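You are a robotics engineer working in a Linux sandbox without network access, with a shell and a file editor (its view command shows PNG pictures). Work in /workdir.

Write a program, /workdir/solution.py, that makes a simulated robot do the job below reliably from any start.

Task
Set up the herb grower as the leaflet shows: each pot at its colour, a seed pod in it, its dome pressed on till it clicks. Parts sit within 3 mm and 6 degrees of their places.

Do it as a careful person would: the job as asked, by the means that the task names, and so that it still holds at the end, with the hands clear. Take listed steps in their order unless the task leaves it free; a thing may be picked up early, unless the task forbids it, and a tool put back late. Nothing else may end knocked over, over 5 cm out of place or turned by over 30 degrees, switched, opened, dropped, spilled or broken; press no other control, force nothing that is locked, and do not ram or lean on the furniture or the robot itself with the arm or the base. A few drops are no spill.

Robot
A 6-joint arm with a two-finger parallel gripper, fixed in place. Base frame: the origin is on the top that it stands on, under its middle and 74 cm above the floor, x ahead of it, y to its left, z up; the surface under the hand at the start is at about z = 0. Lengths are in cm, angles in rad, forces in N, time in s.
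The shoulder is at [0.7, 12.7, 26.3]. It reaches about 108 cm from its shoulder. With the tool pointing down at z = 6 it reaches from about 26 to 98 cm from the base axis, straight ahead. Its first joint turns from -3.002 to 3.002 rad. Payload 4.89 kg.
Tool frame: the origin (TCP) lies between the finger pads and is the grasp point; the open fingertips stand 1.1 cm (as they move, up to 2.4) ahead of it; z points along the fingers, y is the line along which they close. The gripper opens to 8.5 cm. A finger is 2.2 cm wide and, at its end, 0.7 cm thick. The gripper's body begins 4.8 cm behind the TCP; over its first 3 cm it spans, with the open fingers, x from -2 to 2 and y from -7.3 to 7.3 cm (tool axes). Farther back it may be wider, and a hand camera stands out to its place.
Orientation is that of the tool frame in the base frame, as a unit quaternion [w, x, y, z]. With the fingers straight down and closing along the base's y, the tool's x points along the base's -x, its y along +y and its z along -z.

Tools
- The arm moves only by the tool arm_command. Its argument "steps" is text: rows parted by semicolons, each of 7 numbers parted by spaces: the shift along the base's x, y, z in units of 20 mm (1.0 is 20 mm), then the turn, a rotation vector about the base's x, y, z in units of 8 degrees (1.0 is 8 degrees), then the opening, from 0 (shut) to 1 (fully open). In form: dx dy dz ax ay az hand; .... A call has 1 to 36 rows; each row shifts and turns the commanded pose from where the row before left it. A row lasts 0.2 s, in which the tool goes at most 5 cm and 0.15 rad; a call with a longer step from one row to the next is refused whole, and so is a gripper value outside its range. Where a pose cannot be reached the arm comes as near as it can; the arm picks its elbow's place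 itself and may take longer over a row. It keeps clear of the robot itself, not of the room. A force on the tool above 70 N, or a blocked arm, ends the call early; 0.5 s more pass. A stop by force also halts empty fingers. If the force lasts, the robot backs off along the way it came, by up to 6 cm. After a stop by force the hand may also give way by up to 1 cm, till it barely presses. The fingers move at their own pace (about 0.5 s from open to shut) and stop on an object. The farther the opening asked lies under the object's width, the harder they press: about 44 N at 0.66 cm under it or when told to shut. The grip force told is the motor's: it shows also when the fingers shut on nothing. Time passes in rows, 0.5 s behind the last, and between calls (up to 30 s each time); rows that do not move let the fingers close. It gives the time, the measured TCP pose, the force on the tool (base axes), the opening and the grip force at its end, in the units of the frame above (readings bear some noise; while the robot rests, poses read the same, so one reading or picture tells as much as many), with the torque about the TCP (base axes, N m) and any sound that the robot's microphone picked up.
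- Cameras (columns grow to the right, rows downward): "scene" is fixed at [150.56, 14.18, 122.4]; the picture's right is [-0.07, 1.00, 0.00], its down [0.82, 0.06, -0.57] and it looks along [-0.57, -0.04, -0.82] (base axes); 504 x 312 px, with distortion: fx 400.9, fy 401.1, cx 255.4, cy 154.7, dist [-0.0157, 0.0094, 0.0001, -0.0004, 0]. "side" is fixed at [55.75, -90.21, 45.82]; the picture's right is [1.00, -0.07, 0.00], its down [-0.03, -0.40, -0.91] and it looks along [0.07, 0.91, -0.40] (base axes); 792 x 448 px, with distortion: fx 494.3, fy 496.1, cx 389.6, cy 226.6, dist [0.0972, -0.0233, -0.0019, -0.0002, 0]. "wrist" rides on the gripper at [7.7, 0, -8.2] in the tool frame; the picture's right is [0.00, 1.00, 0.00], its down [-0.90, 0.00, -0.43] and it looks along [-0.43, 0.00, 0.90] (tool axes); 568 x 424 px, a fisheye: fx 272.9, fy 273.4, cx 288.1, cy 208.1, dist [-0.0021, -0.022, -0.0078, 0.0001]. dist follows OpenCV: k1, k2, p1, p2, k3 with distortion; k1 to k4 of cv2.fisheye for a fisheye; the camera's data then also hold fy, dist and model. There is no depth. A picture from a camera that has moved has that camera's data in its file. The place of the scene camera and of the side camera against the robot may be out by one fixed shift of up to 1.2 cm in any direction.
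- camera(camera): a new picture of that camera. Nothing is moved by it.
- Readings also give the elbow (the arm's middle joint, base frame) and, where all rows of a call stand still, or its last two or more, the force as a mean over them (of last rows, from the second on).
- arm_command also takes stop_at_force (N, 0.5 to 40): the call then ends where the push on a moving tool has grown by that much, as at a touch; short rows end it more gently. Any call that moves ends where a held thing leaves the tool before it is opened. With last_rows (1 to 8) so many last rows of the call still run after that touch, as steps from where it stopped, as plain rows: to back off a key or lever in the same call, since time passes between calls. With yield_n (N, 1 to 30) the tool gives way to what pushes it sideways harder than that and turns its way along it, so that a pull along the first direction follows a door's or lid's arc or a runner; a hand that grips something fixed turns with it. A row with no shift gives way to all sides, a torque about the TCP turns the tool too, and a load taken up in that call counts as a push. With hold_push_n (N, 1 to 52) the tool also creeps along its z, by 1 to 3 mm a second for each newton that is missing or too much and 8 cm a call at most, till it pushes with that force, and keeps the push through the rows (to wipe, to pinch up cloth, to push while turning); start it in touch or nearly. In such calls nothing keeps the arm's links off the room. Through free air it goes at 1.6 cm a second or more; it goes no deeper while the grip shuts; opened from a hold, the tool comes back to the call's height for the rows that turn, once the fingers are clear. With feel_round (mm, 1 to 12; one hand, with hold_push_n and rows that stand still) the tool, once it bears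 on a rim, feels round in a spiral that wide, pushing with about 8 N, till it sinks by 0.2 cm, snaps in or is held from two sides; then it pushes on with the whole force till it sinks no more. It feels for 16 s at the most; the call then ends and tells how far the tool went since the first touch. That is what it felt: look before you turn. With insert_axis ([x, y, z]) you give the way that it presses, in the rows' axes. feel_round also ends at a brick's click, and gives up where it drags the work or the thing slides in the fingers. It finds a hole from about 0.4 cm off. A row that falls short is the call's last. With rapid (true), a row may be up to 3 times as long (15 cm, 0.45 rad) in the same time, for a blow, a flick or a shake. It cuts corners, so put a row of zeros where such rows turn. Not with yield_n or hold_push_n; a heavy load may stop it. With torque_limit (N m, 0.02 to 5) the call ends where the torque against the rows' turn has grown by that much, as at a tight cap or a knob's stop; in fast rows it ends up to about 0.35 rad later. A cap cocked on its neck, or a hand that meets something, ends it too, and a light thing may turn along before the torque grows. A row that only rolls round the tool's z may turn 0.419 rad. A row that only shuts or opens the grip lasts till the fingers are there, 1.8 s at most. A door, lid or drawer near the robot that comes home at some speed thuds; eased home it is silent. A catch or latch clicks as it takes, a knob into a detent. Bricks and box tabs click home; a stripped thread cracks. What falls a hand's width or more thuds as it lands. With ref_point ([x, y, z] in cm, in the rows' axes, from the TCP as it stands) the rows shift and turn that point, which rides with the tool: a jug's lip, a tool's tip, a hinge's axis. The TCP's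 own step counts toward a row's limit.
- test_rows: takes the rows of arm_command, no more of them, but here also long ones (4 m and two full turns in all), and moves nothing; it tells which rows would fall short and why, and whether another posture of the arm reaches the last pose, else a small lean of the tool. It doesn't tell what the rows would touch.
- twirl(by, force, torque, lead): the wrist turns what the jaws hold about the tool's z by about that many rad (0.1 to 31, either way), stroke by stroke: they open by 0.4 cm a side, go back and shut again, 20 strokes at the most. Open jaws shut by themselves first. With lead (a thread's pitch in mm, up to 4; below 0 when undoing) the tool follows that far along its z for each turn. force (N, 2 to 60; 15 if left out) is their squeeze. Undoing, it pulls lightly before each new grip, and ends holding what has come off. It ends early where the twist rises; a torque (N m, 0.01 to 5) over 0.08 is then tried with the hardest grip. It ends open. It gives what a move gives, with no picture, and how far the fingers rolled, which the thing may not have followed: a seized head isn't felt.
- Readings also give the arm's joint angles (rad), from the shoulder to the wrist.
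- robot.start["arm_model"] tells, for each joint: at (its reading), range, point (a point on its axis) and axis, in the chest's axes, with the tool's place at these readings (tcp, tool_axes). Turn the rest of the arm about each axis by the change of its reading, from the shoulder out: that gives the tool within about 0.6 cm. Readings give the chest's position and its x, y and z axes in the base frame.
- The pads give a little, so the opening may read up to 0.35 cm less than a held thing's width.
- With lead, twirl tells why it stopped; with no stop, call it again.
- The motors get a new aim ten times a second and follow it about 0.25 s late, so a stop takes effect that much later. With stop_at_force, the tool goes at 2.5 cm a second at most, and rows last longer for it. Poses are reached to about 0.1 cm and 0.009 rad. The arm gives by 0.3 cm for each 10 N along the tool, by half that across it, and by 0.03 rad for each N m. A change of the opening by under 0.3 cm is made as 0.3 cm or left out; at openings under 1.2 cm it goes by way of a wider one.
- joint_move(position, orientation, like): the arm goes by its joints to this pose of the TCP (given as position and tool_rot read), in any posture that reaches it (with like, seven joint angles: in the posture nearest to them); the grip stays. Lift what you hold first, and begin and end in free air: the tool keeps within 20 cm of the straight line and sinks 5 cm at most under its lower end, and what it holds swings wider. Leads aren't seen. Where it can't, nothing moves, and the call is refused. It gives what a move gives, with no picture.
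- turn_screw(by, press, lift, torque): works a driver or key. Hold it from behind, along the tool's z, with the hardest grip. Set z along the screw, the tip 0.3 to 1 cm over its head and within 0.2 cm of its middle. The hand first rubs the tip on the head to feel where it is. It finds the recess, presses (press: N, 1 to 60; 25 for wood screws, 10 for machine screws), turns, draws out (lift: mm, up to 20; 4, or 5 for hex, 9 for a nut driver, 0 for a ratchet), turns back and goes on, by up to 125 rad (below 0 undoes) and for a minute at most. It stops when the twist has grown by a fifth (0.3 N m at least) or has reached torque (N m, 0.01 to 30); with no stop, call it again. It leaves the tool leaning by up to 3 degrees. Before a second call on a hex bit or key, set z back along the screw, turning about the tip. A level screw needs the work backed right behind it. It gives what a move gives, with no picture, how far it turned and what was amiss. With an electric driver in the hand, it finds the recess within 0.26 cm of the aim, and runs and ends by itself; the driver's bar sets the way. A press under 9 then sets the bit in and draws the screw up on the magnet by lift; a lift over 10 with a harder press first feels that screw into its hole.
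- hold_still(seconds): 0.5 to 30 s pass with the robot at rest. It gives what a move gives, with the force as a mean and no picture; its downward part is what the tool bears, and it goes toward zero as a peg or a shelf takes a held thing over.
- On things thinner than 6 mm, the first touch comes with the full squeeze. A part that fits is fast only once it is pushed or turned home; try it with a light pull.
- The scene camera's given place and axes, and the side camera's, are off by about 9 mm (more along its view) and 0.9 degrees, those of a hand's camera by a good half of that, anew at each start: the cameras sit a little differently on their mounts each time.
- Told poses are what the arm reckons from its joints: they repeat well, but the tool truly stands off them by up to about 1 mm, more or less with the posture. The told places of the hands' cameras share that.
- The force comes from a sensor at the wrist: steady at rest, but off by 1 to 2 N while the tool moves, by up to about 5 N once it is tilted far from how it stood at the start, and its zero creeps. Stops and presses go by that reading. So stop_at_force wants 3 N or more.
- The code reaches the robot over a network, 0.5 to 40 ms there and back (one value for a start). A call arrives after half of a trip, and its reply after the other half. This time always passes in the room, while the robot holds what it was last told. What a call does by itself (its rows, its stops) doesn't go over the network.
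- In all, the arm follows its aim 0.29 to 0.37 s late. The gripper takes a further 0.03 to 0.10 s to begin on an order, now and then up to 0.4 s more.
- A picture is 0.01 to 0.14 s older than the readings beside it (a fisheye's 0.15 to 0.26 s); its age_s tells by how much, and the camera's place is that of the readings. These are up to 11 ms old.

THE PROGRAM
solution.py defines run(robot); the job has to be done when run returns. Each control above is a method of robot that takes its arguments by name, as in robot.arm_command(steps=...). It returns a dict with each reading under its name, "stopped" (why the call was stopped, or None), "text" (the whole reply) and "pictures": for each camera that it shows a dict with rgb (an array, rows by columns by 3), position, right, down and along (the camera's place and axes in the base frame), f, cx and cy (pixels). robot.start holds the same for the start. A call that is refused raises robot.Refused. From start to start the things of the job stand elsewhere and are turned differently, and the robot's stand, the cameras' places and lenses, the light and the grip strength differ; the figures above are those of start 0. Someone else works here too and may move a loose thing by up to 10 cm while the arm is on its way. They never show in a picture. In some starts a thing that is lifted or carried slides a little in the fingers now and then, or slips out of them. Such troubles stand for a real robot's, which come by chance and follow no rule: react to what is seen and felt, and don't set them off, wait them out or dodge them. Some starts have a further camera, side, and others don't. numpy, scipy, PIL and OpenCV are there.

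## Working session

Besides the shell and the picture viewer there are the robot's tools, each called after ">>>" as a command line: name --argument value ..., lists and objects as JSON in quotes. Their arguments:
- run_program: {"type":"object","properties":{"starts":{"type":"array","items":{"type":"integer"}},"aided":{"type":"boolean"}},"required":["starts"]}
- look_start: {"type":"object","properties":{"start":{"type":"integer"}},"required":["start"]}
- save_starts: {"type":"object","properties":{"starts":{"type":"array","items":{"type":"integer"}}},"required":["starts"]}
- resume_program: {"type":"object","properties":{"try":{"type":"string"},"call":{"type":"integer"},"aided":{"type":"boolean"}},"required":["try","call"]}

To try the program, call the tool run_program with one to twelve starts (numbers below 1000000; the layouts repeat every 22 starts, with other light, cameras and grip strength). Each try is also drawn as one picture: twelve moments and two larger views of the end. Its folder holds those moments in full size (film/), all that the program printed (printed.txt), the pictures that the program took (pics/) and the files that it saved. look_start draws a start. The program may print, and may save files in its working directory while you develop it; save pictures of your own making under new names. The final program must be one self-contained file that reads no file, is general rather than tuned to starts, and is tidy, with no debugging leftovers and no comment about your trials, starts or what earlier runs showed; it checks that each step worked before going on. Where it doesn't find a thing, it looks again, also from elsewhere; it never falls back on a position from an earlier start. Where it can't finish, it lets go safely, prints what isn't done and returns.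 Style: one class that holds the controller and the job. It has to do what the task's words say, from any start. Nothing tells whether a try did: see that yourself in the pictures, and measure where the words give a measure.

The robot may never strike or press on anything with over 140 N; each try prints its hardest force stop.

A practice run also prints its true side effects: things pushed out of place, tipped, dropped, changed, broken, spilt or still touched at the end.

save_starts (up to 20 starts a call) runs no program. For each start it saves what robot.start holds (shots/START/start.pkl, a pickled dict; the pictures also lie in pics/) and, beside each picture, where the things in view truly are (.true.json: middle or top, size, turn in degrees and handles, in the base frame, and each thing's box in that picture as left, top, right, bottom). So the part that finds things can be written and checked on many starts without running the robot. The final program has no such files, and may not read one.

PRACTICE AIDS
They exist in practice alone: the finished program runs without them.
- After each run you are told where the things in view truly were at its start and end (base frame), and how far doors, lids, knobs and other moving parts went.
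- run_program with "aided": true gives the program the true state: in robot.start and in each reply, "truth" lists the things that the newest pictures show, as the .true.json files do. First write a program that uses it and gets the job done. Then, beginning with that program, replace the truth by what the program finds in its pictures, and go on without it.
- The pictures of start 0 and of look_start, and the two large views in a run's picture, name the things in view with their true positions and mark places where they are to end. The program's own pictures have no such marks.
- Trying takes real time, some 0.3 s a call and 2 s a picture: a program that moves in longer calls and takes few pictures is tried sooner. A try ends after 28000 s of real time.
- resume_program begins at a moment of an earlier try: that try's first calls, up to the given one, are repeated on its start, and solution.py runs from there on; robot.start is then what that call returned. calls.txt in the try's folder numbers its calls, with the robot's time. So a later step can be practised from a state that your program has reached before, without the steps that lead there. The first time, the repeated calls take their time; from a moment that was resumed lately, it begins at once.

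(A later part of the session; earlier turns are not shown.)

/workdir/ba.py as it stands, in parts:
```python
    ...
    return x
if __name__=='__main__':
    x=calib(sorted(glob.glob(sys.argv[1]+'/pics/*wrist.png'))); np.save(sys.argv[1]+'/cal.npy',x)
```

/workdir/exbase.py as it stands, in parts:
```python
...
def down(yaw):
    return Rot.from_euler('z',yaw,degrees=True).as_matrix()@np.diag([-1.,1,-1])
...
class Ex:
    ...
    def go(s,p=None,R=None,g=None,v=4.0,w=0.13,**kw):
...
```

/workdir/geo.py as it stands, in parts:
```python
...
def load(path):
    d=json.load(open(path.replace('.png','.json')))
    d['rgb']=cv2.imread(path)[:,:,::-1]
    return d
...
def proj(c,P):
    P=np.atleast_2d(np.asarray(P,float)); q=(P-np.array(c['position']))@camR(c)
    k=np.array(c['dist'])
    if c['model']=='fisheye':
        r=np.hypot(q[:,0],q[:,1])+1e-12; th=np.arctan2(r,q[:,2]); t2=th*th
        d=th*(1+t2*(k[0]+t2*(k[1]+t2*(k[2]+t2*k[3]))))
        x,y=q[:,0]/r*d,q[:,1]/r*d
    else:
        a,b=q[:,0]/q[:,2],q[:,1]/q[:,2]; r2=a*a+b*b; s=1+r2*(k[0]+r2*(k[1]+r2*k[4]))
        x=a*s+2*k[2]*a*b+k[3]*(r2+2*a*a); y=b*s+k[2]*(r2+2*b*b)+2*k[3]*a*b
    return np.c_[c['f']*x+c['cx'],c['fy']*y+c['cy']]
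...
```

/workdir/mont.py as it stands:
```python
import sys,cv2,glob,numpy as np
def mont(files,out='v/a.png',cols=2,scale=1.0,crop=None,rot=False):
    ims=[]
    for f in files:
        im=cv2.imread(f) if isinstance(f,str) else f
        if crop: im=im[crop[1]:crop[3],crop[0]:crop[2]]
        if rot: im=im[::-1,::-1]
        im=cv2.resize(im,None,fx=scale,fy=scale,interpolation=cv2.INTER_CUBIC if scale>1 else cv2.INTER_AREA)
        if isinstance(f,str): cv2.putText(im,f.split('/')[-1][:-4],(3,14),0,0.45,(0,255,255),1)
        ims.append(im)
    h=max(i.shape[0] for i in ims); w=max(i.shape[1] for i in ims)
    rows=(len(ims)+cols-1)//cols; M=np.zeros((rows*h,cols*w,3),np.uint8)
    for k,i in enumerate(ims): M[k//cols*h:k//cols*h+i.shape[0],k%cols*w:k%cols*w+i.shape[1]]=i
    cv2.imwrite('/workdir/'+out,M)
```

View /workdir/v/a.png

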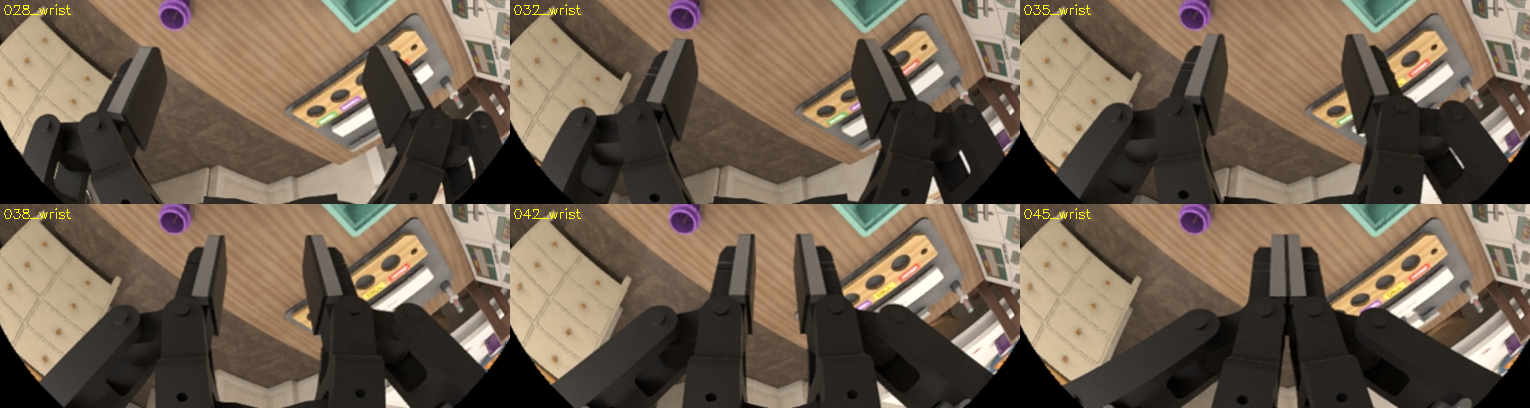

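View /workdir/v/b.png

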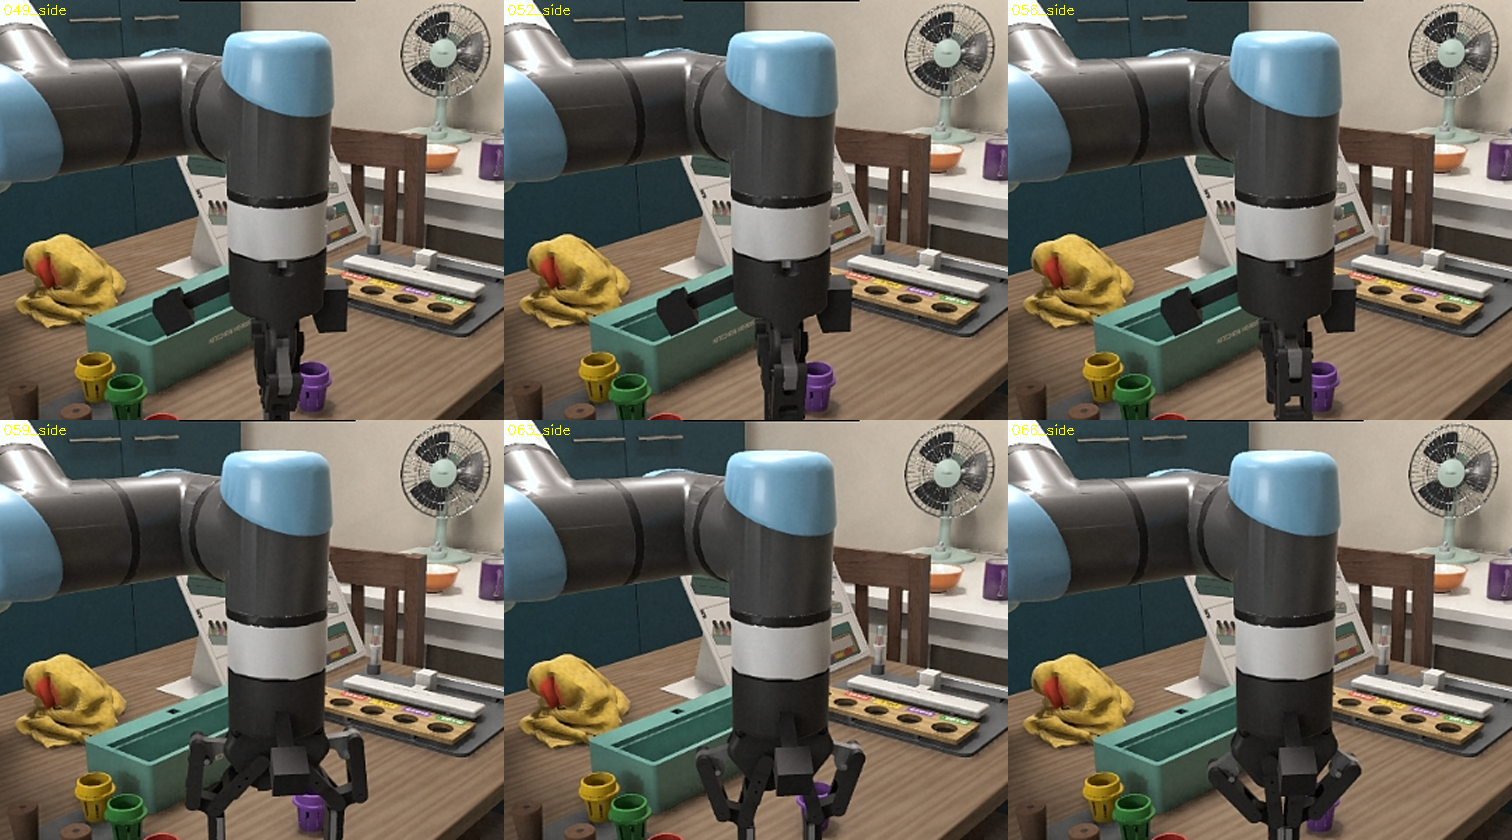

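View /workdir/v/c.png

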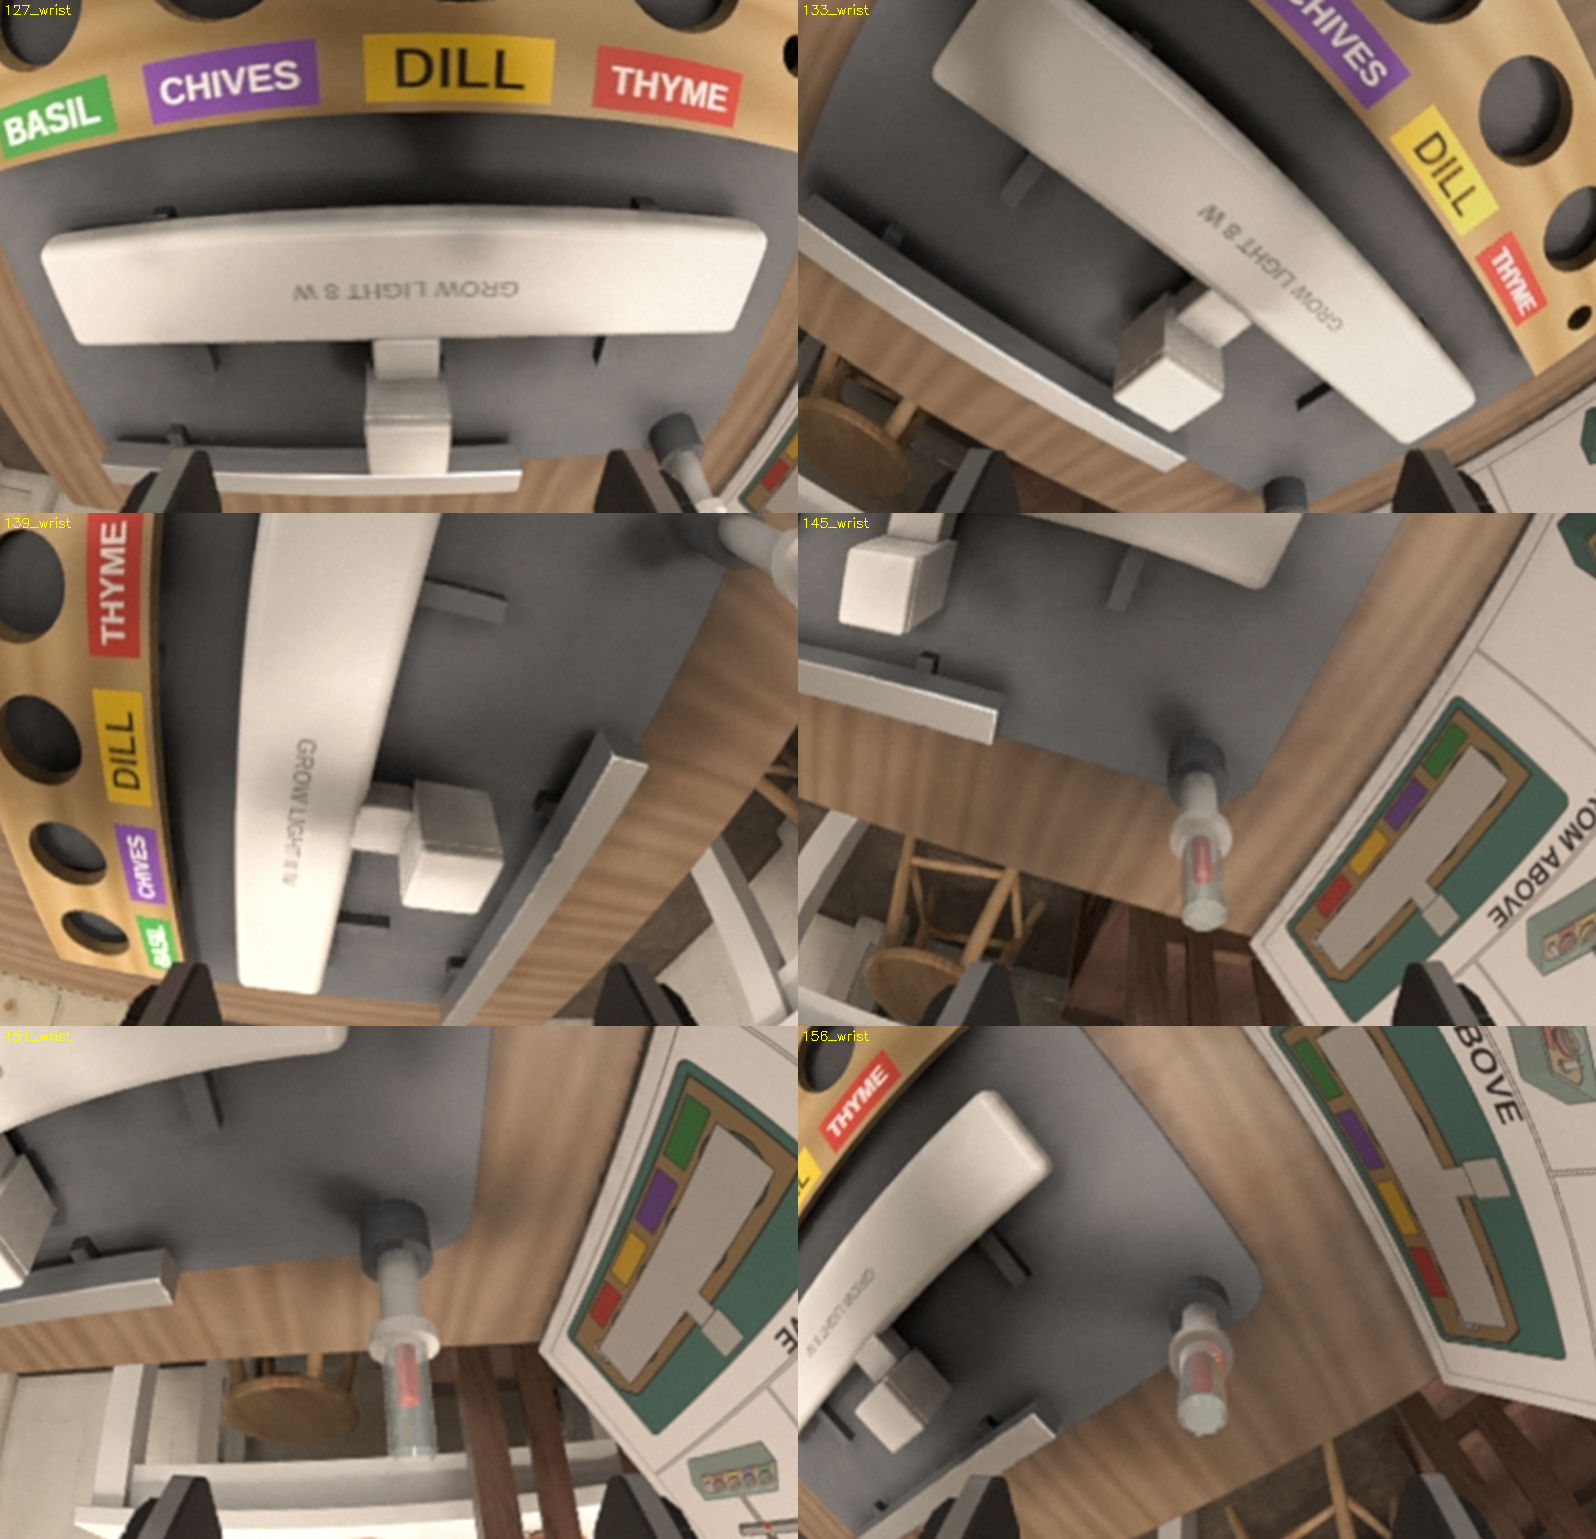

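```bash
mkdir -p /workdir/src && cd /workdir
cat > src/a_geometry.py <<'EOF'
from types import SimpleNamespace as Record

import cv2
import numpy as np
from scipy.spatial.transform import Rotation

# ---------------------------------------------------------------- geometry (cm, rad)

X, Y, Z = np.eye(3)


def unit(v):
    v = np.asarray(v, float)
    return v / (np.linalg.norm(v, axis=-1, keepdims=True) + 1e-12)


def turn(vector):
    return cv2.Rodrigues(np.asarray(vector, float))[0]


def turn_vector(matrix):
    return Rotation.from_matrix(matrix).as_rotvec()


def pose(position=(0, 0, 0), rotation=None):
    matrix = np.eye(4)
    matrix[:3, 3] = position
    if rotation is not None:
        matrix[:3, :3] = rotation
    return matrix


def inverse(frame):
    return pose(-frame[:3, 3] @ frame[:3, :3], frame[:3, :3].T)


def apply(frame, points):
    return np.asarray(points, float) @ frame[:3, :3].T + frame[:3, 3]


def shifted(frame, offset):
    return pose(frame[:3, 3] + offset, frame[:3, :3])


def axes(z_axis, x_hint):
    """The rotation with this z axis whose x axis lies nearest to the hint."""
    z_axis = unit(z_axis)
    x_axis = unit(x_hint - z_axis * np.dot(x_hint, z_axis))
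    return np.column_stack([x_axis, np.cross(z_axis, x_axis), z_axis])


def heading(angle):
    return np.array([np.cos(angle), np.sin(angle), 0.0])


def bearing(vector):
    return np.arctan2(vector[1], vector[0])


def angle_between(a, b):
    return np.arctan2(np.linalg.norm(np.cross(a, b)), np.dot(a, b))


def distance(a, b):
    """Shift and turn between two poses."""
    return np.linalg.norm(a[:3, 3] - b[:3, 3]), np.linalg.norm(turn_vector(a[:3, :3] @ b[:3, :3].T))


def grid(*ranges):
    return np.stack(np.meshgrid(*ranges, indexing="ij"), -1).reshape(-1, len(ranges))


# ---------------------------------------------------------------- shapes

def rectangle(half_x, half_y, x=0.0, y=0.0, radius=0.0):
    corners = np.array([(1, 1), (-1, 1), (-1, -1), (1, -1)], float)
    if not radius:
        return corners * (half_x, half_y) + (x, y)
    arcs = [corner * (half_x - radius, half_y - radius) + radius * heading((k + part) * np.pi / 2)[:2]
            for k, corner in enumerate(corners) for part in np.linspace(0, 1, 4)]
    return np.array(arcs) + (x, y)


def keyed_rectangle(half_x, half_y, cut, y=0.0):
    corners = rectangle(half_x, half_y, 0, y)
    return np.vstack([corners[0] - (0, cut), corners[0] - (cut, 0), corners[1:]])


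def circle(radius, x=0.0, y=0.0, count=36):
    angles = np.arange(count) * 2 * np.pi / count
    return np.column_stack([x + radius * np.cos(angles), y + radius * np.sin(angles)])


def plane_field(outline, holes=(), cell=0.04):
    """Signed distance to a polygon with holes, as a function of two coordinate arrays."""
    low, high = outline.min(0) - 0.5, outline.max(0) + 0.5
    mask = np.zeros(tuple(np.ceil((high - low) / cell).astype(int)[::-1] + 1), np.uint8)
    for polygon, value in [(outline, 1)] + [(hole, 0) for hole in holes]:
        cv2.fillPoly(mask, [np.round((polygon - low) / cell * 16).astype(np.int32)], value, shift=4)
    table = cell * (cv2.distanceTransform(1 - mask, cv2.DIST_L2, 5)
                    - np.maximum(cv2.distanceTransform(mask, cv2.DIST_L2, 5) - 1, 0))

    def field(u, v):
        near_u, near_v = np.clip(u, low[0], high[0]), np.clip(v, low[1], high[1])
        rows, columns = ((near_v - low[1]) / cell + 0.5).astype(int), ((near_u - low[0]) / cell + 0.5).astype(int)
        return table[rows, columns] + np.hypot(u - near_u, v - near_v)
    return field


def prism(outline, bottom, top, holes=(), cell=0.04):
    flat = plane_field(outline, holes, cell)

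    def field(points):
        across = flat(points[..., 0], points[..., 1])
        along = np.abs(points[..., 2] - (bottom + top) / 2) - (top - bottom) / 2
        return np.minimum(np.maximum(across, along), 0) + np.hypot(np.maximum(across, 0), np.maximum(along, 0))
    return field


def line(start, end, step=0.4):
    """Samples of a straight edge: rows of point and tangent."""
    start, end = np.asarray(start, float), np.asarray(end, float)
    count = max(1, int(round(np.linalg.norm(end - start) / step)))
    points = start + np.outer((np.arange(count) + 0.5) / count, end - start)
    return np.hstack([points, np.tile(unit(end - start), (count, 1))])


def loop(outline, z, step=0.4):
    return np.vstack([line((*a, z), (*b, z), step) for a, b in zip(outline, np.roll(outline, -1, 0))])


def uprights(outline, bottom, top, step=0.4):
    return np.vstack([line((*corner, bottom), (*corner, top), step) for corner in outline])


def block_edges(outline, bottom, top, step=0.4):
    return [loop(outline, bottom, step), loop(outline, top, step), uprights(outline, bottom, top, step)]


def solid(fields, edges, **more):
    """A shape made of prisms, with the edges that it shows."""
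    edges = np.vstack(edges)
    return Record(field=lambda points: np.minimum.reduce([field(points) for field in fields]),
                  edges=lambda eye: edges, skin=edges[::3, :3], round=False,
                  reach=np.linalg.norm(edges[:, :3], axis=1).max(), **more)


def lathed(profile, marks=(), count=40, **more):
    """A shape turned about z from a profile of (radius, height); marks are rings painted on it."""
    profile = np.array(profile, float)
    flat = plane_field(np.vstack([profile, profile[::-1] * (-1, 1)]), cell=0.02)
    along = unit(np.diff(profile, axis=0))
    normals = np.column_stack([along[:, 1], -along[:, 0]])
    sharp = np.sum(along[1:] * along[:-1], axis=1) < 0.8
    spokes = np.column_stack([circle(1, count=count), np.zeros(count)])
    tangents = np.cross(Z, spokes)

    def ring(radius, height):
        return np.hstack([spokes * radius + Z * height, tangents])

    def edges(eye):
        facing = (normals[:, :1] * (spokes @ eye - profile[:-1, :1]) + normals[:, 1:] * (eye[2] - profile[:-1, 1:])) > 0
        found = [ring(*mark)[::2] for mark in marks]
        for k, joint in enumerate(profile[1:-1]):
            found.append(ring(*joint)[(facing[k] | facing[k + 1]) if sharp[k] else (facing[k] != facing[k + 1])])
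        for (r0, z0), (r1, z1), normal in zip(profile[:-1], profile[1:], normals):
            if normal[0] > 0.05:
                cosine = (r0 - normal[1] / normal[0] * (eye[2] - z0)) / (np.hypot(*eye[:2]) + 1e-9)
                for side in (-1, 1) if abs(cosine) < 1 else ():
                    spoke = heading(bearing(eye) + side * np.arccos(cosine))
                    found.append(line(spoke * r0 + Z * z0, spoke * r1 + Z * z1, 0.25))
        return np.vstack(found)

    skin = np.vstack([ring(*joint)[::3, :3] for joint in profile[1:-1]])
    return Record(field=lambda points: flat(np.hypot(points[..., 0], points[..., 1]), points[..., 2]),
                  edges=edges, skin=skin, round=True, reach=np.linalg.norm(skin, axis=1).max(), **more)

EOF
cat > src/c_camera.py <<'EOF'

# ---------------------------------------------------------------- pictures

def fingertip(gap):
    """How far the fingertips stand ahead of the TCP at this opening."""
    return np.sqrt(5.7 ** 2 - (gap / 2 - 0.5) ** 2) - 3.25


def project(view, local):
    """Pixels of points given in the camera's axes."""
    k = view.dist
    radius = np.hypot(local[..., 0], local[..., 1]) + 1e-9
    angle = np.minimum(np.arctan2(radius, local[..., 2]), 1.4)
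    square = angle * angle
    scale = angle * (1 + square * (k[0] + square * (k[1] + square * (k[2] + square * k[3])))) / radius
    return local[..., :2] * scale[..., None] * view.focal + view.centre


def pixels(view, points):
    return project(view, apply(inverse(view.eye), points))


def rays(view, pixel):
    """Directions in the base frame through these pixels."""
    flat = (np.asarray(pixel, float) - view.centre) / view.focal
    bent = np.linalg.norm(flat, axis=-1, keepdims=True) + 1e-9
    angles = np.linspace(0, 1.25, 200)
    table = project(view, np.column_stack([np.sin(angles), 0 * angles, np.cos(angles)]))[:, 0]
    angle = np.interp(bent, (table - view.centre[0]) / view.focal[0], angles)
    return np.concatenate([flat / bent * np.sin(angle), np.cos(angle)], -1) @ view.eye[:3, :3].T


def sample(image, pixel):
    pixel = np.asarray(pixel, np.float32)
    flat = pixel.reshape(-1, 2)
    padded = np.zeros((len(flat) // 1024 + 1, 1024, 2), np.float32)
    padded.reshape(-1, 2)[:len(flat)] = flat
    values = cv2.remap(image, padded, None, cv2.INTER_LINEAR)
    return values.reshape(-1, *image.shape[2:])[:len(flat)].reshape(pixel.shape[:-1] + image.shape[2:])


def free_area(view, margin):
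    """The part of the picture that neither the fingers nor the rim of the lens cover."""
    height, width = view.rgb.shape[:2]
    mask = np.zeros((height, width), np.uint8)
    cv2.circle(mask, tuple(int(c) for c in view.centre), int(view.focal[0] * 1.0), 1, -1)
    half, tip = view.gap / 2, fingertip(view.gap)
    pieces = [[(1.1, half, tip), (1.1, half + 0.7, tip), (1.1, half, tip - 3.8), (1.1, half + 0.7, tip - 3.8)],
              [(0.8, half, tip - 0.8), (0.8, half + 1.3, tip - 0.8), (0.8, half, tip - 4), (0.8, half + 1.6, tip - 4)],
              [(1.9, half + 0.1, tip - 4), (1.9, half + 1.5, tip - 4), (1.9, 0.4, -7.5), (1.9, 2.5, -7.5)],
              [(1.4, half + 0.5, tip - 4.2), (1.4, half + 3.2, tip - 4.2), (1.4, 7.4, -7.5), (1.4, 2, -7.5)]]
    for piece in pieces:
        for side in (-1, 1):
            corners = np.array(piece) * (1, side, 1)
            outline = pixels(view, apply(view.tool, np.vstack([corners, corners * (-1, 1, 1)])))
            cv2.fillConvexPoly(mask, cv2.convexHull(np.round(outline).astype(np.int32)), 0)
    mask[:1], mask[-14:], mask[:, :1], mask[:, -1:] = 0, 0, 0, 0
    return cv2.erode(mask, np.ones((2 * margin + 1, 2 * margin + 1), np.uint8)).astype(np.float32)


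def make_view(picture, tool, gap, mount):
    """A picture of the hand camera with all that is needed to measure in it."""
    told = pose(picture["position"], np.column_stack([picture["right"], picture["down"], picture["along"]]))
    told[:3, :3] = Rotation.from_matrix(told[:3, :3]).as_matrix()
    view = Record(rgb=np.ascontiguousarray(picture["rgb"]), told=told, eye=told @ mount, tool=tool, gap=gap,
                  focal=np.array([picture["f"], picture["fy"]]), centre=np.array([picture["cx"], picture["cy"]]),
                  dist=np.asarray(picture["dist"], float))
    view.smooth = cv2.GaussianBlur(view.rgb.astype(np.float32), (0, 0), 0.7)
    view.slopes = [cv2.Scharr(view.smooth, cv2.CV_32F, 1 - k, k) / 32 for k in range(2)]
    view.free = free_area(view, 3)
    return view


# ---------------------------------------------------------------- fitting shapes to the edges in pictures

SIGHT_STEPS = np.array([0.12, 0.25, 0.4, 0.6, 0.85, 1.15, 1.5, 2, 2.6, 3.3, 4, 4.8, 5.6, 6.5, 7.5, 8.5, 10, 12])


def hidden_by(shape, frame, points, eye, depth):
    """Which of these points (base frame) the shape hides from the eye."""
    back = inverse(frame)
    points, eye = apply(back, points), apply(back, eye)
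    sight = points[:, None] + unit(eye - points)[:, None] * SIGHT_STEPS[:, None]
    return shape.field(sight).min(1) < -depth


def visible_edges(view, shape, frame, others=()):
    """Edge samples (in the shape's axes) that this view can show, and the share of them that is not covered."""
    eye = view.eye[:3, 3]
    edges = shape.edges(apply(inverse(frame), eye))
    edges = edges[~hidden_by(shape, frame, apply(frame, edges[:, :3]), eye, 0.025)]
    points = apply(frame, edges[:, :3])
    steep = np.abs(np.sum(unit(points - eye) * (edges[:, 3:] @ frame[:3, :3].T), 1)) > 0.97
    shown = (sample(view.free, pixels(view, points)) > 0.99) & ~steep
    for other in others:
        if np.linalg.norm(other.pose[:3, 3] - frame[:3, 3]) < other.shape.reach + shape.reach + 5:
            shown &= ~hidden_by(other.shape, other.pose, points, eye, 0.025)
    return edges[shown], shown.sum() / max(1, (~steep).sum())


def outline_pixels(view, frame, edges):
    """Pixels of edge samples and the edges' normals in the picture."""
    local = inverse(view.eye) @ frame
    pixel = project(view, apply(local, edges[:, :3]))
    tangent = unit(project(view, apply(local, edges[:, :3] + 0.01 * edges[:, 3:])) - pixel)
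    return pixel, tangent[:, ::-1] * (1, -1)


def edge_strength(view, pixel, normal):
    """How strong an edge with this normal is at these pixels."""
    slope_x, slope_y = sample(view.slopes[0], pixel), sample(view.slopes[1], pixel)
    across = slope_x * normal[..., :1] + slope_y * normal[..., 1:]
    along = slope_y * normal[..., :1] - slope_x * normal[..., 1:]
    return np.linalg.norm(across, axis=-1), np.linalg.norm(along, axis=-1)


def find_edges(view, pixel, normal, spread):
    """For each sample the offset along its normal to the likeliest edge, and that edge's weight."""
    offsets = np.arange(-int(4 * spread + 3), int(4 * spread + 3) + 1) * 0.5
    across, along = edge_strength(view, pixel[:, None] + normal[:, None] * offsets[:, None], normal[:, None])
    before, middle, after = across[:, :-2], across[:, 1:-1], across[:, 2:]
    clear = np.maximum(middle - 1.5 * along[:, 1:-1], 0) * ((middle > before) & (middle >= after))
    weight = clear ** 2 / (clear ** 2 + 4.0 ** 2)
    merit = weight * (clear + 1) ** 0.25 * np.exp(-0.5 * (offsets[1:-1] / (1.3 * spread)) ** 2)
    best = np.arange(len(pixel)), merit.argmax(1)
    bend = before[best] - 2 * middle[best] + after[best]
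    fine = np.clip(0.25 * (before[best] - after[best]) / np.minimum(bend, -1e-6), -0.25, 0.25)
    return offsets[1:-1][best[1]] + fine, weight[best]


def edge_terms(view, frame, edges, spread):
    """Offsets to the edges found, their weights, and how they change with the pose and with the camera's mount."""
    pixel, normal = outline_pixels(view, frame, edges)
    offset, weight = find_edges(view, pixel, normal, spread)
    points = apply(frame, edges[:, :3])
    local = apply(inverse(view.eye), points)
    slope = np.column_stack([np.sum((project(view, local + 0.01 * axis) - pixel) * normal, 1) / 0.01
                             for axis in np.eye(3)])
    pull = slope @ view.eye[:3, :3].T
    by_pose = np.hstack([pull, np.cross(points - frame[:3, 3], pull)])
    by_mount = np.hstack([-slope, np.cross(slope, local)])
    return offset, weight / (1 + (offset / (0.7 * spread)) ** 2) ** 2, by_pose, by_mount


def nudged(frame, step):
    return pose(frame[:3, 3] + step[:3], turn(step[3:]) @ frame[:3, :3])


def fit(shape, guess, views, slack, spreads=(4, 2.5, 1.5, 1, 0.8), others=()):
    """Fit a shape's pose to the views; slack is how far (shift x, y, z, turn x, y, z) the guess may be off."""
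    stiffness = np.diag(1 / np.square(slack)) if np.ndim(slack) == 1 else slack
    frame, matrix = guess, stiffness
    for spread in spreads:
        seen = [(view, visible_edges(view, shape, frame, others)[0]) for view in views]
        for _ in range(2):
            error = np.concatenate([frame[:3, 3] - guess[:3, 3], turn_vector(frame[:3, :3] @ guess[:3, :3].T)])
            matrix, vector = stiffness.copy(), -stiffness @ error
            for view, edges in seen:
                if len(edges):
                    offset, weight, by_pose, _ = edge_terms(view, frame, edges, spread)
                    weighted = by_pose.T * weight / (2 * spread) ** 2
                    matrix, vector = matrix + weighted @ by_pose, vector + weighted @ offset
            frame = nudged(frame, np.linalg.solve(matrix, vector))
    score, shown = agreement(shape, frame, views, others)
    return Record(pose=frame, score=score, shown=shown, spread=np.sqrt(np.diag(np.linalg.inv(matrix))))


def agreement(shape, frame, views, others=()):
    """The share of a shape's edges that the views confirm, and how many whole views' worth of it they show."""
    total, count, shown = 0.0, 0, 0.0
    for view in views:
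        edges, share = visible_edges(view, shape, frame, others)
        if len(edges):
            offset, weight = find_edges(view, *outline_pixels(view, frame, edges), 0.8)
            total += np.sum(weight * np.exp(-0.5 * (offset / 0.9) ** 2))
            count, shown = count + len(edges), shown + share
    return total / (count + 5), shown

EOF
cat > measure.py <<'EOF'
import glob,json,sys
exec(open('/workdir/src/a_geometry.py').read()); exec(open('/workdir/src/c_camera.py').read())
from geo import load
from mont import mont
CAMT=pose([7.7,0,-8.2],Rotation.from_matrix(np.array([[0,1,0],[-0.904,0,-0.428],[-0.428,0,0.904]]).T).as_matrix())
def V(path,mount=np.eye(4),gap=8.5):
    c=load(path); told=pose(c['position'],np.column_stack([c['right'],c['down'],c['along']]))
    v=make_view(c,told@inverse(CAMT),gap,mount); v.name=path.split('/')[-3][:3]+'_'+path.split('/')[-1][:3]; return v
def draw(view,items,scale=3,pad=12,box=None):
    im=cv2.resize(view.rgb[:,:,::-1],None,fx=scale,fy=scale,interpolation=cv2.INTER_CUBIC); allp=[]
    for shape,frame in items:
        e,_=visible_edges(view,shape,frame)
        if len(e)==0: continue
        px,_=outline_pixels(view,frame,e); allp.append(px)
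        for u in (px+.5)*scale-.5: cv2.circle(im,(int(round(u[0])),int(round(u[1]))),1,(255,0,0),-1)
    if not allp: return im[:10,:10]
    a=np.vstack(allp); lo=np.maximum((a.min(0)-pad)*scale,0).astype(int); hi=((a.max(0)+pad)*scale).astype(int)
    return np.ascontiguousarray(im[lo[1]:hi[1],lo[0]:hi[0]])
def base(d):
    out=rectangle(15,6.5,radius=d['rc']); rec=keyed_rectangle(d['rx'],d['ry'],d['cut'],d['y']); tank=rectangle(d['tx'],d['ty'],0,d['y']); so=rectangle(d['s'],d['s'],0,d['sy'])
    return solid([prism(out,0,d['fl']),prism(out,0,d['lz'],[tank,so]),prism(out,0,7,[rec,so])],[loop(out,7),loop(rec,7),loop(rec,d['lz']),loop(tank,d['lz']),loop(tank,d['fl']),loop(so,7,0.2),loop(out,0)])
def deck(d):
    out=keyed_rectangle(d['hx'],d['hy'],d['cut']); H=[circle(d['r'],d['x0']+k*d['p'],d['y']) for k in range(4)]+[circle(d['gr'],d['gx'],d['gy'],16)]
    return solid([prism(out,0,.8,H)],[loop(out,.8),loop(out,0)]+[loop(h,.8) for h in H]+[loop(rectangle(d['lw'],d['lh'],d['x0']+k*d['p'],d['ly']),.8) for k in range(4)])
def joint(jobs,mount,free_mount=True,spreads=(8,5,3,2,1.5,1,1,0.8,0.8),dims_from=3):
    # jobs: dict(make,d,free,pose,slack,views)
    for it,sp in enumerate(spreads):
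      for rep in range(2):
        n=6+sum(6+len(j['free']) for j in jobs); A=np.zeros((n,n)); b=np.zeros(n); o=6
        A[:6,:6]=np.diag(1/np.square([1,1,1,.03,.03,.03] if free_mount else [1e-5]*6))
        for j in jobs:
            sh=j['make'](j['d']); m=len(j['free']); idx=np.r_[0:6,o:o+6+m]
            var=[j['make']({**j['d'],k:j['d'][k]+1e-3}) for k in j['free']] if it>=dims_from else None
            A[o:o+6,o:o+6]+=np.diag(1/np.square(j['slack'])); A[o+6:o+6+m,o+6:o+6+m]+=np.eye(m)*50
            for v in j['views']:
                v.eye=v.told@mount; e,_=visible_edges(v,sh,j['pose'])
                if len(e)<5: continue
                off,w,Jp,Jm=edge_terms(v,j['pose'],e,sp); Jd=np.zeros((len(e),m))
                if var:
                    eye=apply(inverse(j['pose']),v.eye[:3,3])
                    for k,s2 in enumerate(var):
                        e2=s2.edges(eye); dd=np.linalg.norm(e[:,None]-e2[None],axis=2); nn=dd.argmin(1); dp=(e2[nn,:3]-e[:,:3])/1e-3*(dd.min(1)<0.02)[:,None]
                        Jd[:,k]=np.sum((dp@j['pose'][:3,:3].T)*Jp[:,:3],1)
                J=np.hstack([Jm,Jp,Jd]); W=J.T*w; A[np.ix_(idx,idx)]+=W@J; b[idx]+=W@off
            o+=6+m
        x=np.linalg.solve(A,b); mount=mount@pose(x[:3],turn(x[3:6])); o=6
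        for j in jobs:
            j['pose']=nudged(j['pose'],x[o:o+6])
            for k,key in enumerate(j['free']): j['d'][key]+=x[o+6+k]
            o+=6+len(j['free'])
    for j in jobs:
        sh=j['make'](j['d'])
        for v in j['views']: v.eye=v.told@mount
        print(j['make'].__name__,j['pose'][:3,3].round(3),np.degrees(turn_vector(j['pose'][:3,:3])).round(2),{k:round(float(x),3) for k,x in j['d'].items()},[round(float(agreement(sh,j['pose'],[v])[0]),2) for v in j['views']])
    print('mount',mount[:3,3].round(3),np.degrees(turn_vector(mount[:3,:3])).round(3))
    return mount
P=lambda x,y,z,a:pose([x,y,z],turn(Z*np.radians(a)))
FLAT=[5,5,1e-4,1e-5,1e-5,1]
R5=lambda *n,mount=np.eye(4):[V(f'/workdir/runs/005_start2/pics/{k:03d}_wrist.png',mount) for k in n]
R6=lambda *n,mount=np.eye(4):[V(f'/workdir/runs/006_start2/pics/{k:03d}_wrist.png',mount) for k in n]
if __name__=='__main__':
    jb=dict(make=base,d=dict(rc=.8,rx=14.15,ry=4.15,cut=1.5,y=-1.5,tx=13.5,ty=3.5,s=.85,sy=4.8,fl=.4,lz=6.2),pose=P(48.8,2.1,0,45),slack=FLAT,views=R6(74,79,85,91,97,103,109)+R5(43,47))
    jd=dict(make=deck,d=dict(hx=14.1,hy=4.1,cut=1.5,r=2,x0=-10.5,p=6,y=.8,gr=.72,gx=12.2,gy=-.8,lw=2.4,lh=.9,ly=-2.9),pose=P(79.1,14.1,1.6,136),slack=FLAT,views=R6(115,121,127,133,139)+R5(24,29,33))
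    for j in (jb,jd): j['free']=list(j['d'])
    m=joint([jb,jd],np.eye(4)); np.save('mount2.npy',m)
    mont([draw(v,[(j['make'](j['d']),j['pose'])],2) for j,v in [(jb,jb['views'][2]),(jb,jb['views'][3]),(jd,jd['views'][0]),(jd,jd['views'][5])]],cols=2)
EOF
time python3 measure.py
```

```text
base [48.819  2.082 -0.   ] [-0.   -0.   45.02] {'rc': 0.807, 'rx': 14.151, 'ry': 4.194, 'cut': 1.613, 'y': -1.506, 'tx': 13.645, 'ty': 3.677, 's': 0.802, 'sy': 4.599, 'fl': 1.026, 'lz': 6.206} [0.78, 0.77, 0.79, 0.7, 0.76, 0.78, 0.77, 0.52, 0.47]
deck [79.112 14.037  1.6  ] [ -0.    -0.   136.27] {'hx': 14.074, 'hy': 4.115, 'cut': 1.548, 'r': 2.007, 'x0': -10.469, 'p': 5.986, 'y': 0.778, 'gr': 0.739, 'gx': 12.18, 'gy': -0.819, 'lw': 2.402, 'lh': 0.9, 'ly': -2.91} [0.81, 0.76, 0.93, 0.94, 0.89, 0.29, 0.39, 0.88]
mount [-0.268 -0.117  0.981] [-0.045 -0.052 -0.152]
real	0m47.776s
user	0m43.811s
sys	0m4.042s
```

View /workdir/v/a.png

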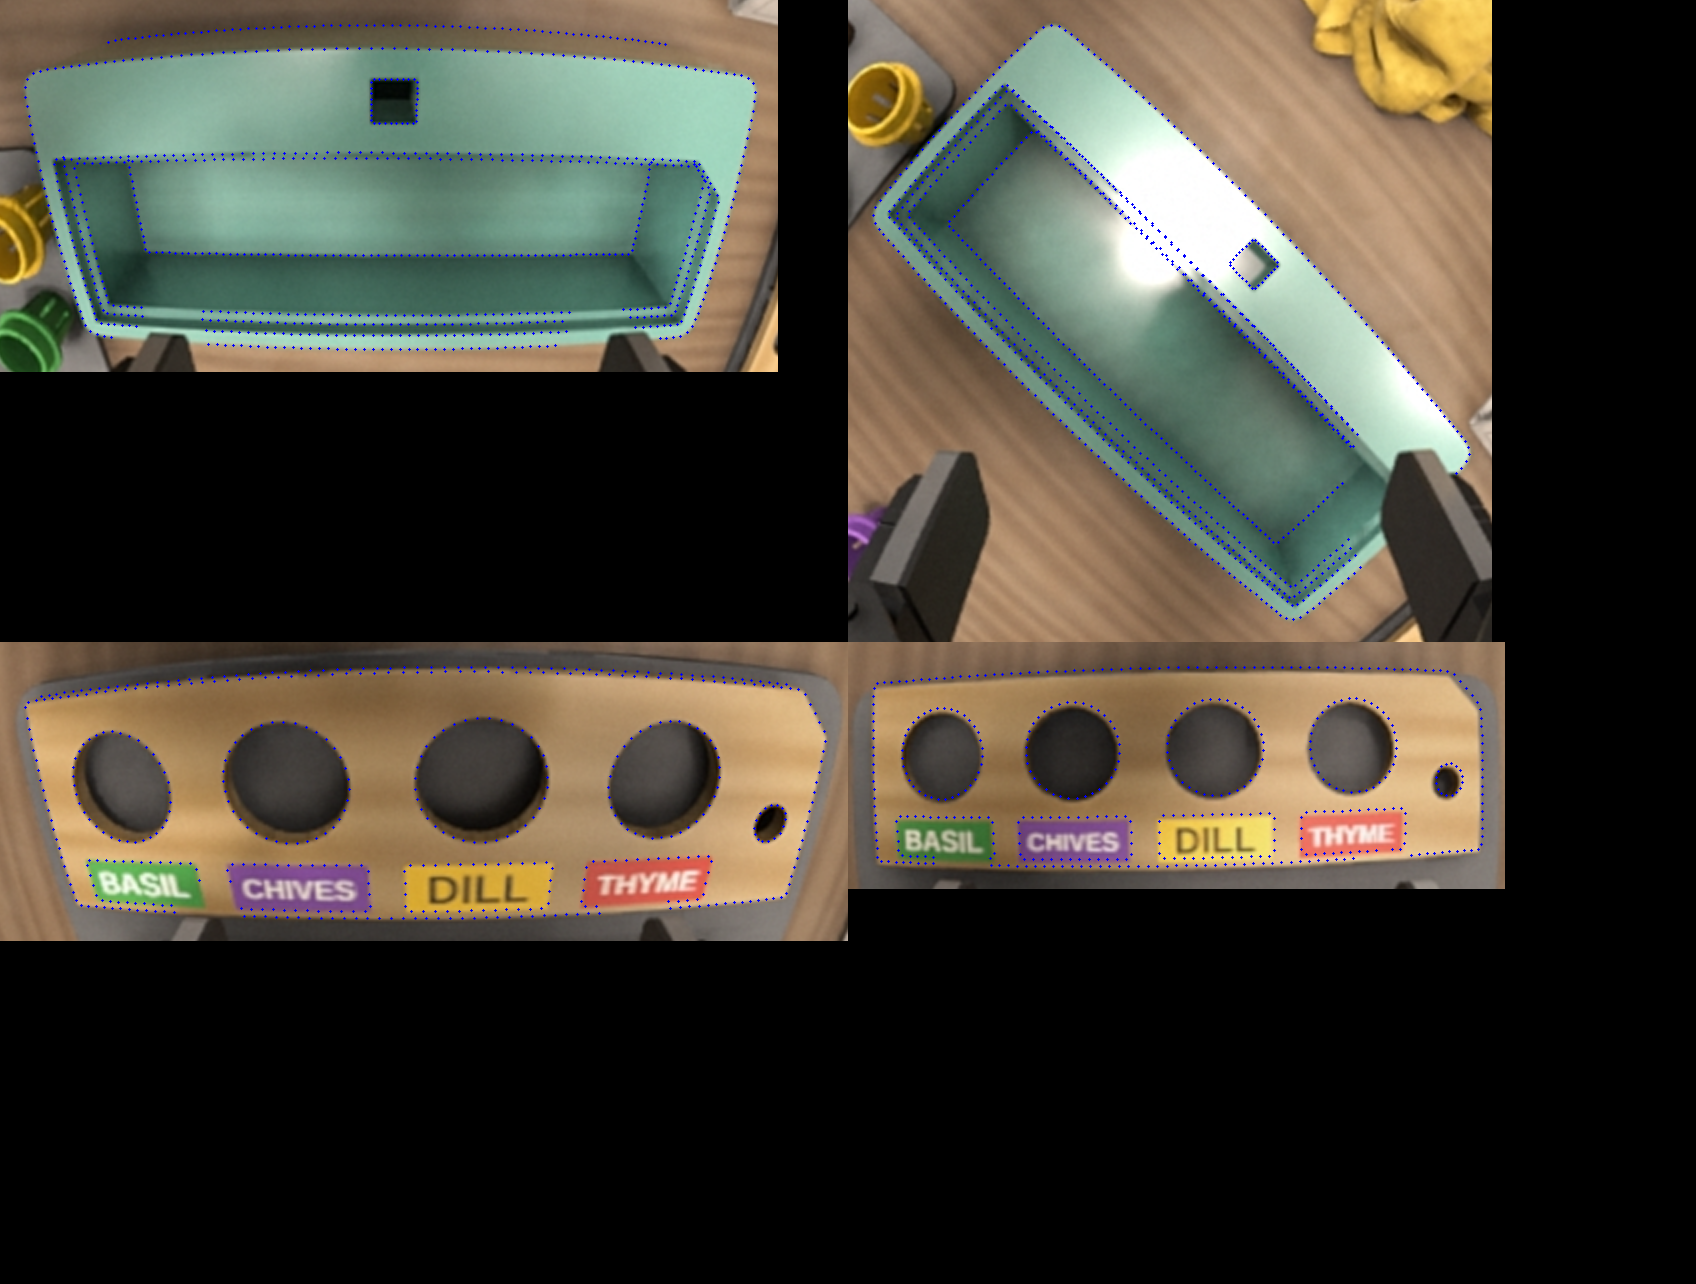

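```bash
cd /workdir
cat > ex1.py <<'EOF'
def run(robot):
    e=Ex(robot)
    def V(t,a,ti,d):
        c,s=np.cos(np.radians(a)),np.sin(np.radians(a)); e.view(t,(c*ti,s*ti,-1),d,(c,s,0),16)
    for a,ti,d in [(0,0,17),(-70,0.6,17),(45,1.3,17),(-45,2.2,19)]: V((62.5,-17.6,3),a,ti,d)
    for a,ti,d in [(-90,0.1,18),(-40,0.7,18),(-130,1.3,19),(-130,2.4,21)]: V((51.1,-40.4,4),a,ti,d)
    for a,ti,d in [(-45,0.1,18),(0,0.7,17),(45,1.5,18),(45,2.6,19)]: V((41.8,-44.9,3),a,ti,d)
    e.go([e.p[0],e.p[1],30]); e.go([60,0,35],down(0))
    for t,a,ti,d in [((79,14,2),0,0.5,32),((62,30,14),80,0.5,42),((66,34,14),135,0.9,40)]:
        c,s=np.cos(np.radians(a)),np.sin(np.radians(a)); e.view(t,(c*ti,s*ti,-1),d,(c,s,0),38)
EOF
cat exbase.py ex1.py > solution.py
```

```text
(no output)
```

>>> run_program --starts '[2]' --aided true

```text
start 2: the program ran to its end; ended at 87 s after 77 calls; force stops 0; side effects: none; picture: runs/007_start2/film.png
truly, at the start (base frame, cm): herb grower base middle [48.8, 2.1, 3.5], turned 45.0 degrees; bamboo deck middle [79.1, 14.1, 2.0], turned 136.0 degrees; water gauge middle [83.0, 37.7, 5.4], turned -134.0 degrees; green net pot middle [40.2, -20.4, 3.4], turned -125.0 degrees; peat seed pod middle [35.5, -26.7, 3.5], turned 65.0 degrees; purple net pot middle [62.5, -17.6, 2.6], turned -116.0 degrees; peat seed pod middle [51.1, -40.4, 3.5], turned -44.0 degrees; yellow net pot middle [36.1, -14.1, 3.4], turned -172.0 degrees; peat seed pod middle [28.9, -20.7, 3.5], turned 61.0 degrees; red net pot middle [44.6, -29.9, 3.4], turned 130.0 degrees; peat seed pod middle [39.6, -34.4, 3.5], turned -135.0 degrees; lamp post middle [96.3, 24.9, 2.4], turned 46.0 degrees; grow lamp middle [87.1, 22.4, 3.4], turned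 -44.0 degrees; seedling dome middle [27.9, -34.6, 2.5], turned -135.0 degrees; seedling dome middle [41.8, -44.9, 2.5], turned 98.0 degrees; seedling dome middle [22.3, -28.9, 2.5], turned -135.0 degrees
truly, at the end (base frame, cm): herb grower base middle [48.8, 2.1, 3.5], turned 45.0 degrees; bamboo deck middle [79.1, 14.1, 2.0], turned 136.0 degrees; water gauge middle [83.0, 37.7, 5.4], turned -134.0 degrees; green net pot middle [40.2, -20.4, 3.4], turned -125.0 degrees; peat seed pod middle [35.5, -26.7, 3.5], turned 65.0 degrees; purple net pot middle [62.5, -17.6, 2.6], turned -116.0 degrees; peat seed pod middle [51.1, -40.4, 3.5], turned -44.0 degrees; yellow net pot middle [36.1, -14.1, 3.4], turned -172.0 degrees; peat seed pod middle [28.9, -20.7, 3.5], turned 61.0 degrees; red net pot middle [44.6, -29.9, 3.4], turned 130.0 degrees; peat seed pod middle [39.6, -34.4, 3.5], turned -135.0 degrees; lamp post middle [96.3, 24.9, 2.4], turned 46.0 degrees; grow lamp middle [87.1, 22.4, 3.4], turned -44.0 degrees; seedling dome middle [27.9, -34.6, 2.5], turned -135.0 degrees; seedling dome middle [41.8, -44.9, 2.5], turned 98.0 degrees; seedling dome middle [22.3, -28.9, 2.5], turned -135.0 degrees
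```

```bash
cd /workdir && cat > m2.py <<'EOF'
from measure import *
m=np.load('mount2.npy')
f=sorted(glob.glob('runs/007_start2/pics/*wrist.png'))[1:]
vs=[V(x,m) for x in f]
def side(v,c,W=8,H=10,s=45,z0=-1.5):
    c=np.array([c[0],c[1],0.]); d=c-v.eye[:3,3]; r=unit(np.cross(d,Z))
    u,w=np.meshgrid((np.arange(W*s)+.5)/s-W/2,z0+H-(np.arange(H*s)+.5)/s)
    im=sample(v.rgb[:,:,::-1].copy(),pixels(v,c+u[...,None]*r+w[...,None]*Z)).copy()
    for k in range(-W//2,W//2+1):
        for l in range(0,H): cv2.circle(im,(int((k+W/2)*s),int((z0+H-l)*s)),2 if l%5==0 else 1,(255,255,0),-1)
    return im
if __name__=='__main__':
    g=R6(145,151,mount=m)
    mont([side(vs[2],(62.5,-17.6)),side(vs[3],(62.5,-17.6)),side(vs[6],(51.1,-40.4)),side(vs[7],(51.1,-40.4)),side(vs[10],(41.8,-44.9)),side(vs[11],(41.8,-44.9)),side(g[0],(83,37.7),H=13,z0=-1),side(g[1],(83,37.7),H=13,z0=-1)],cols=4)
EOF
python3 m2.py
```

```text
(no output)
```

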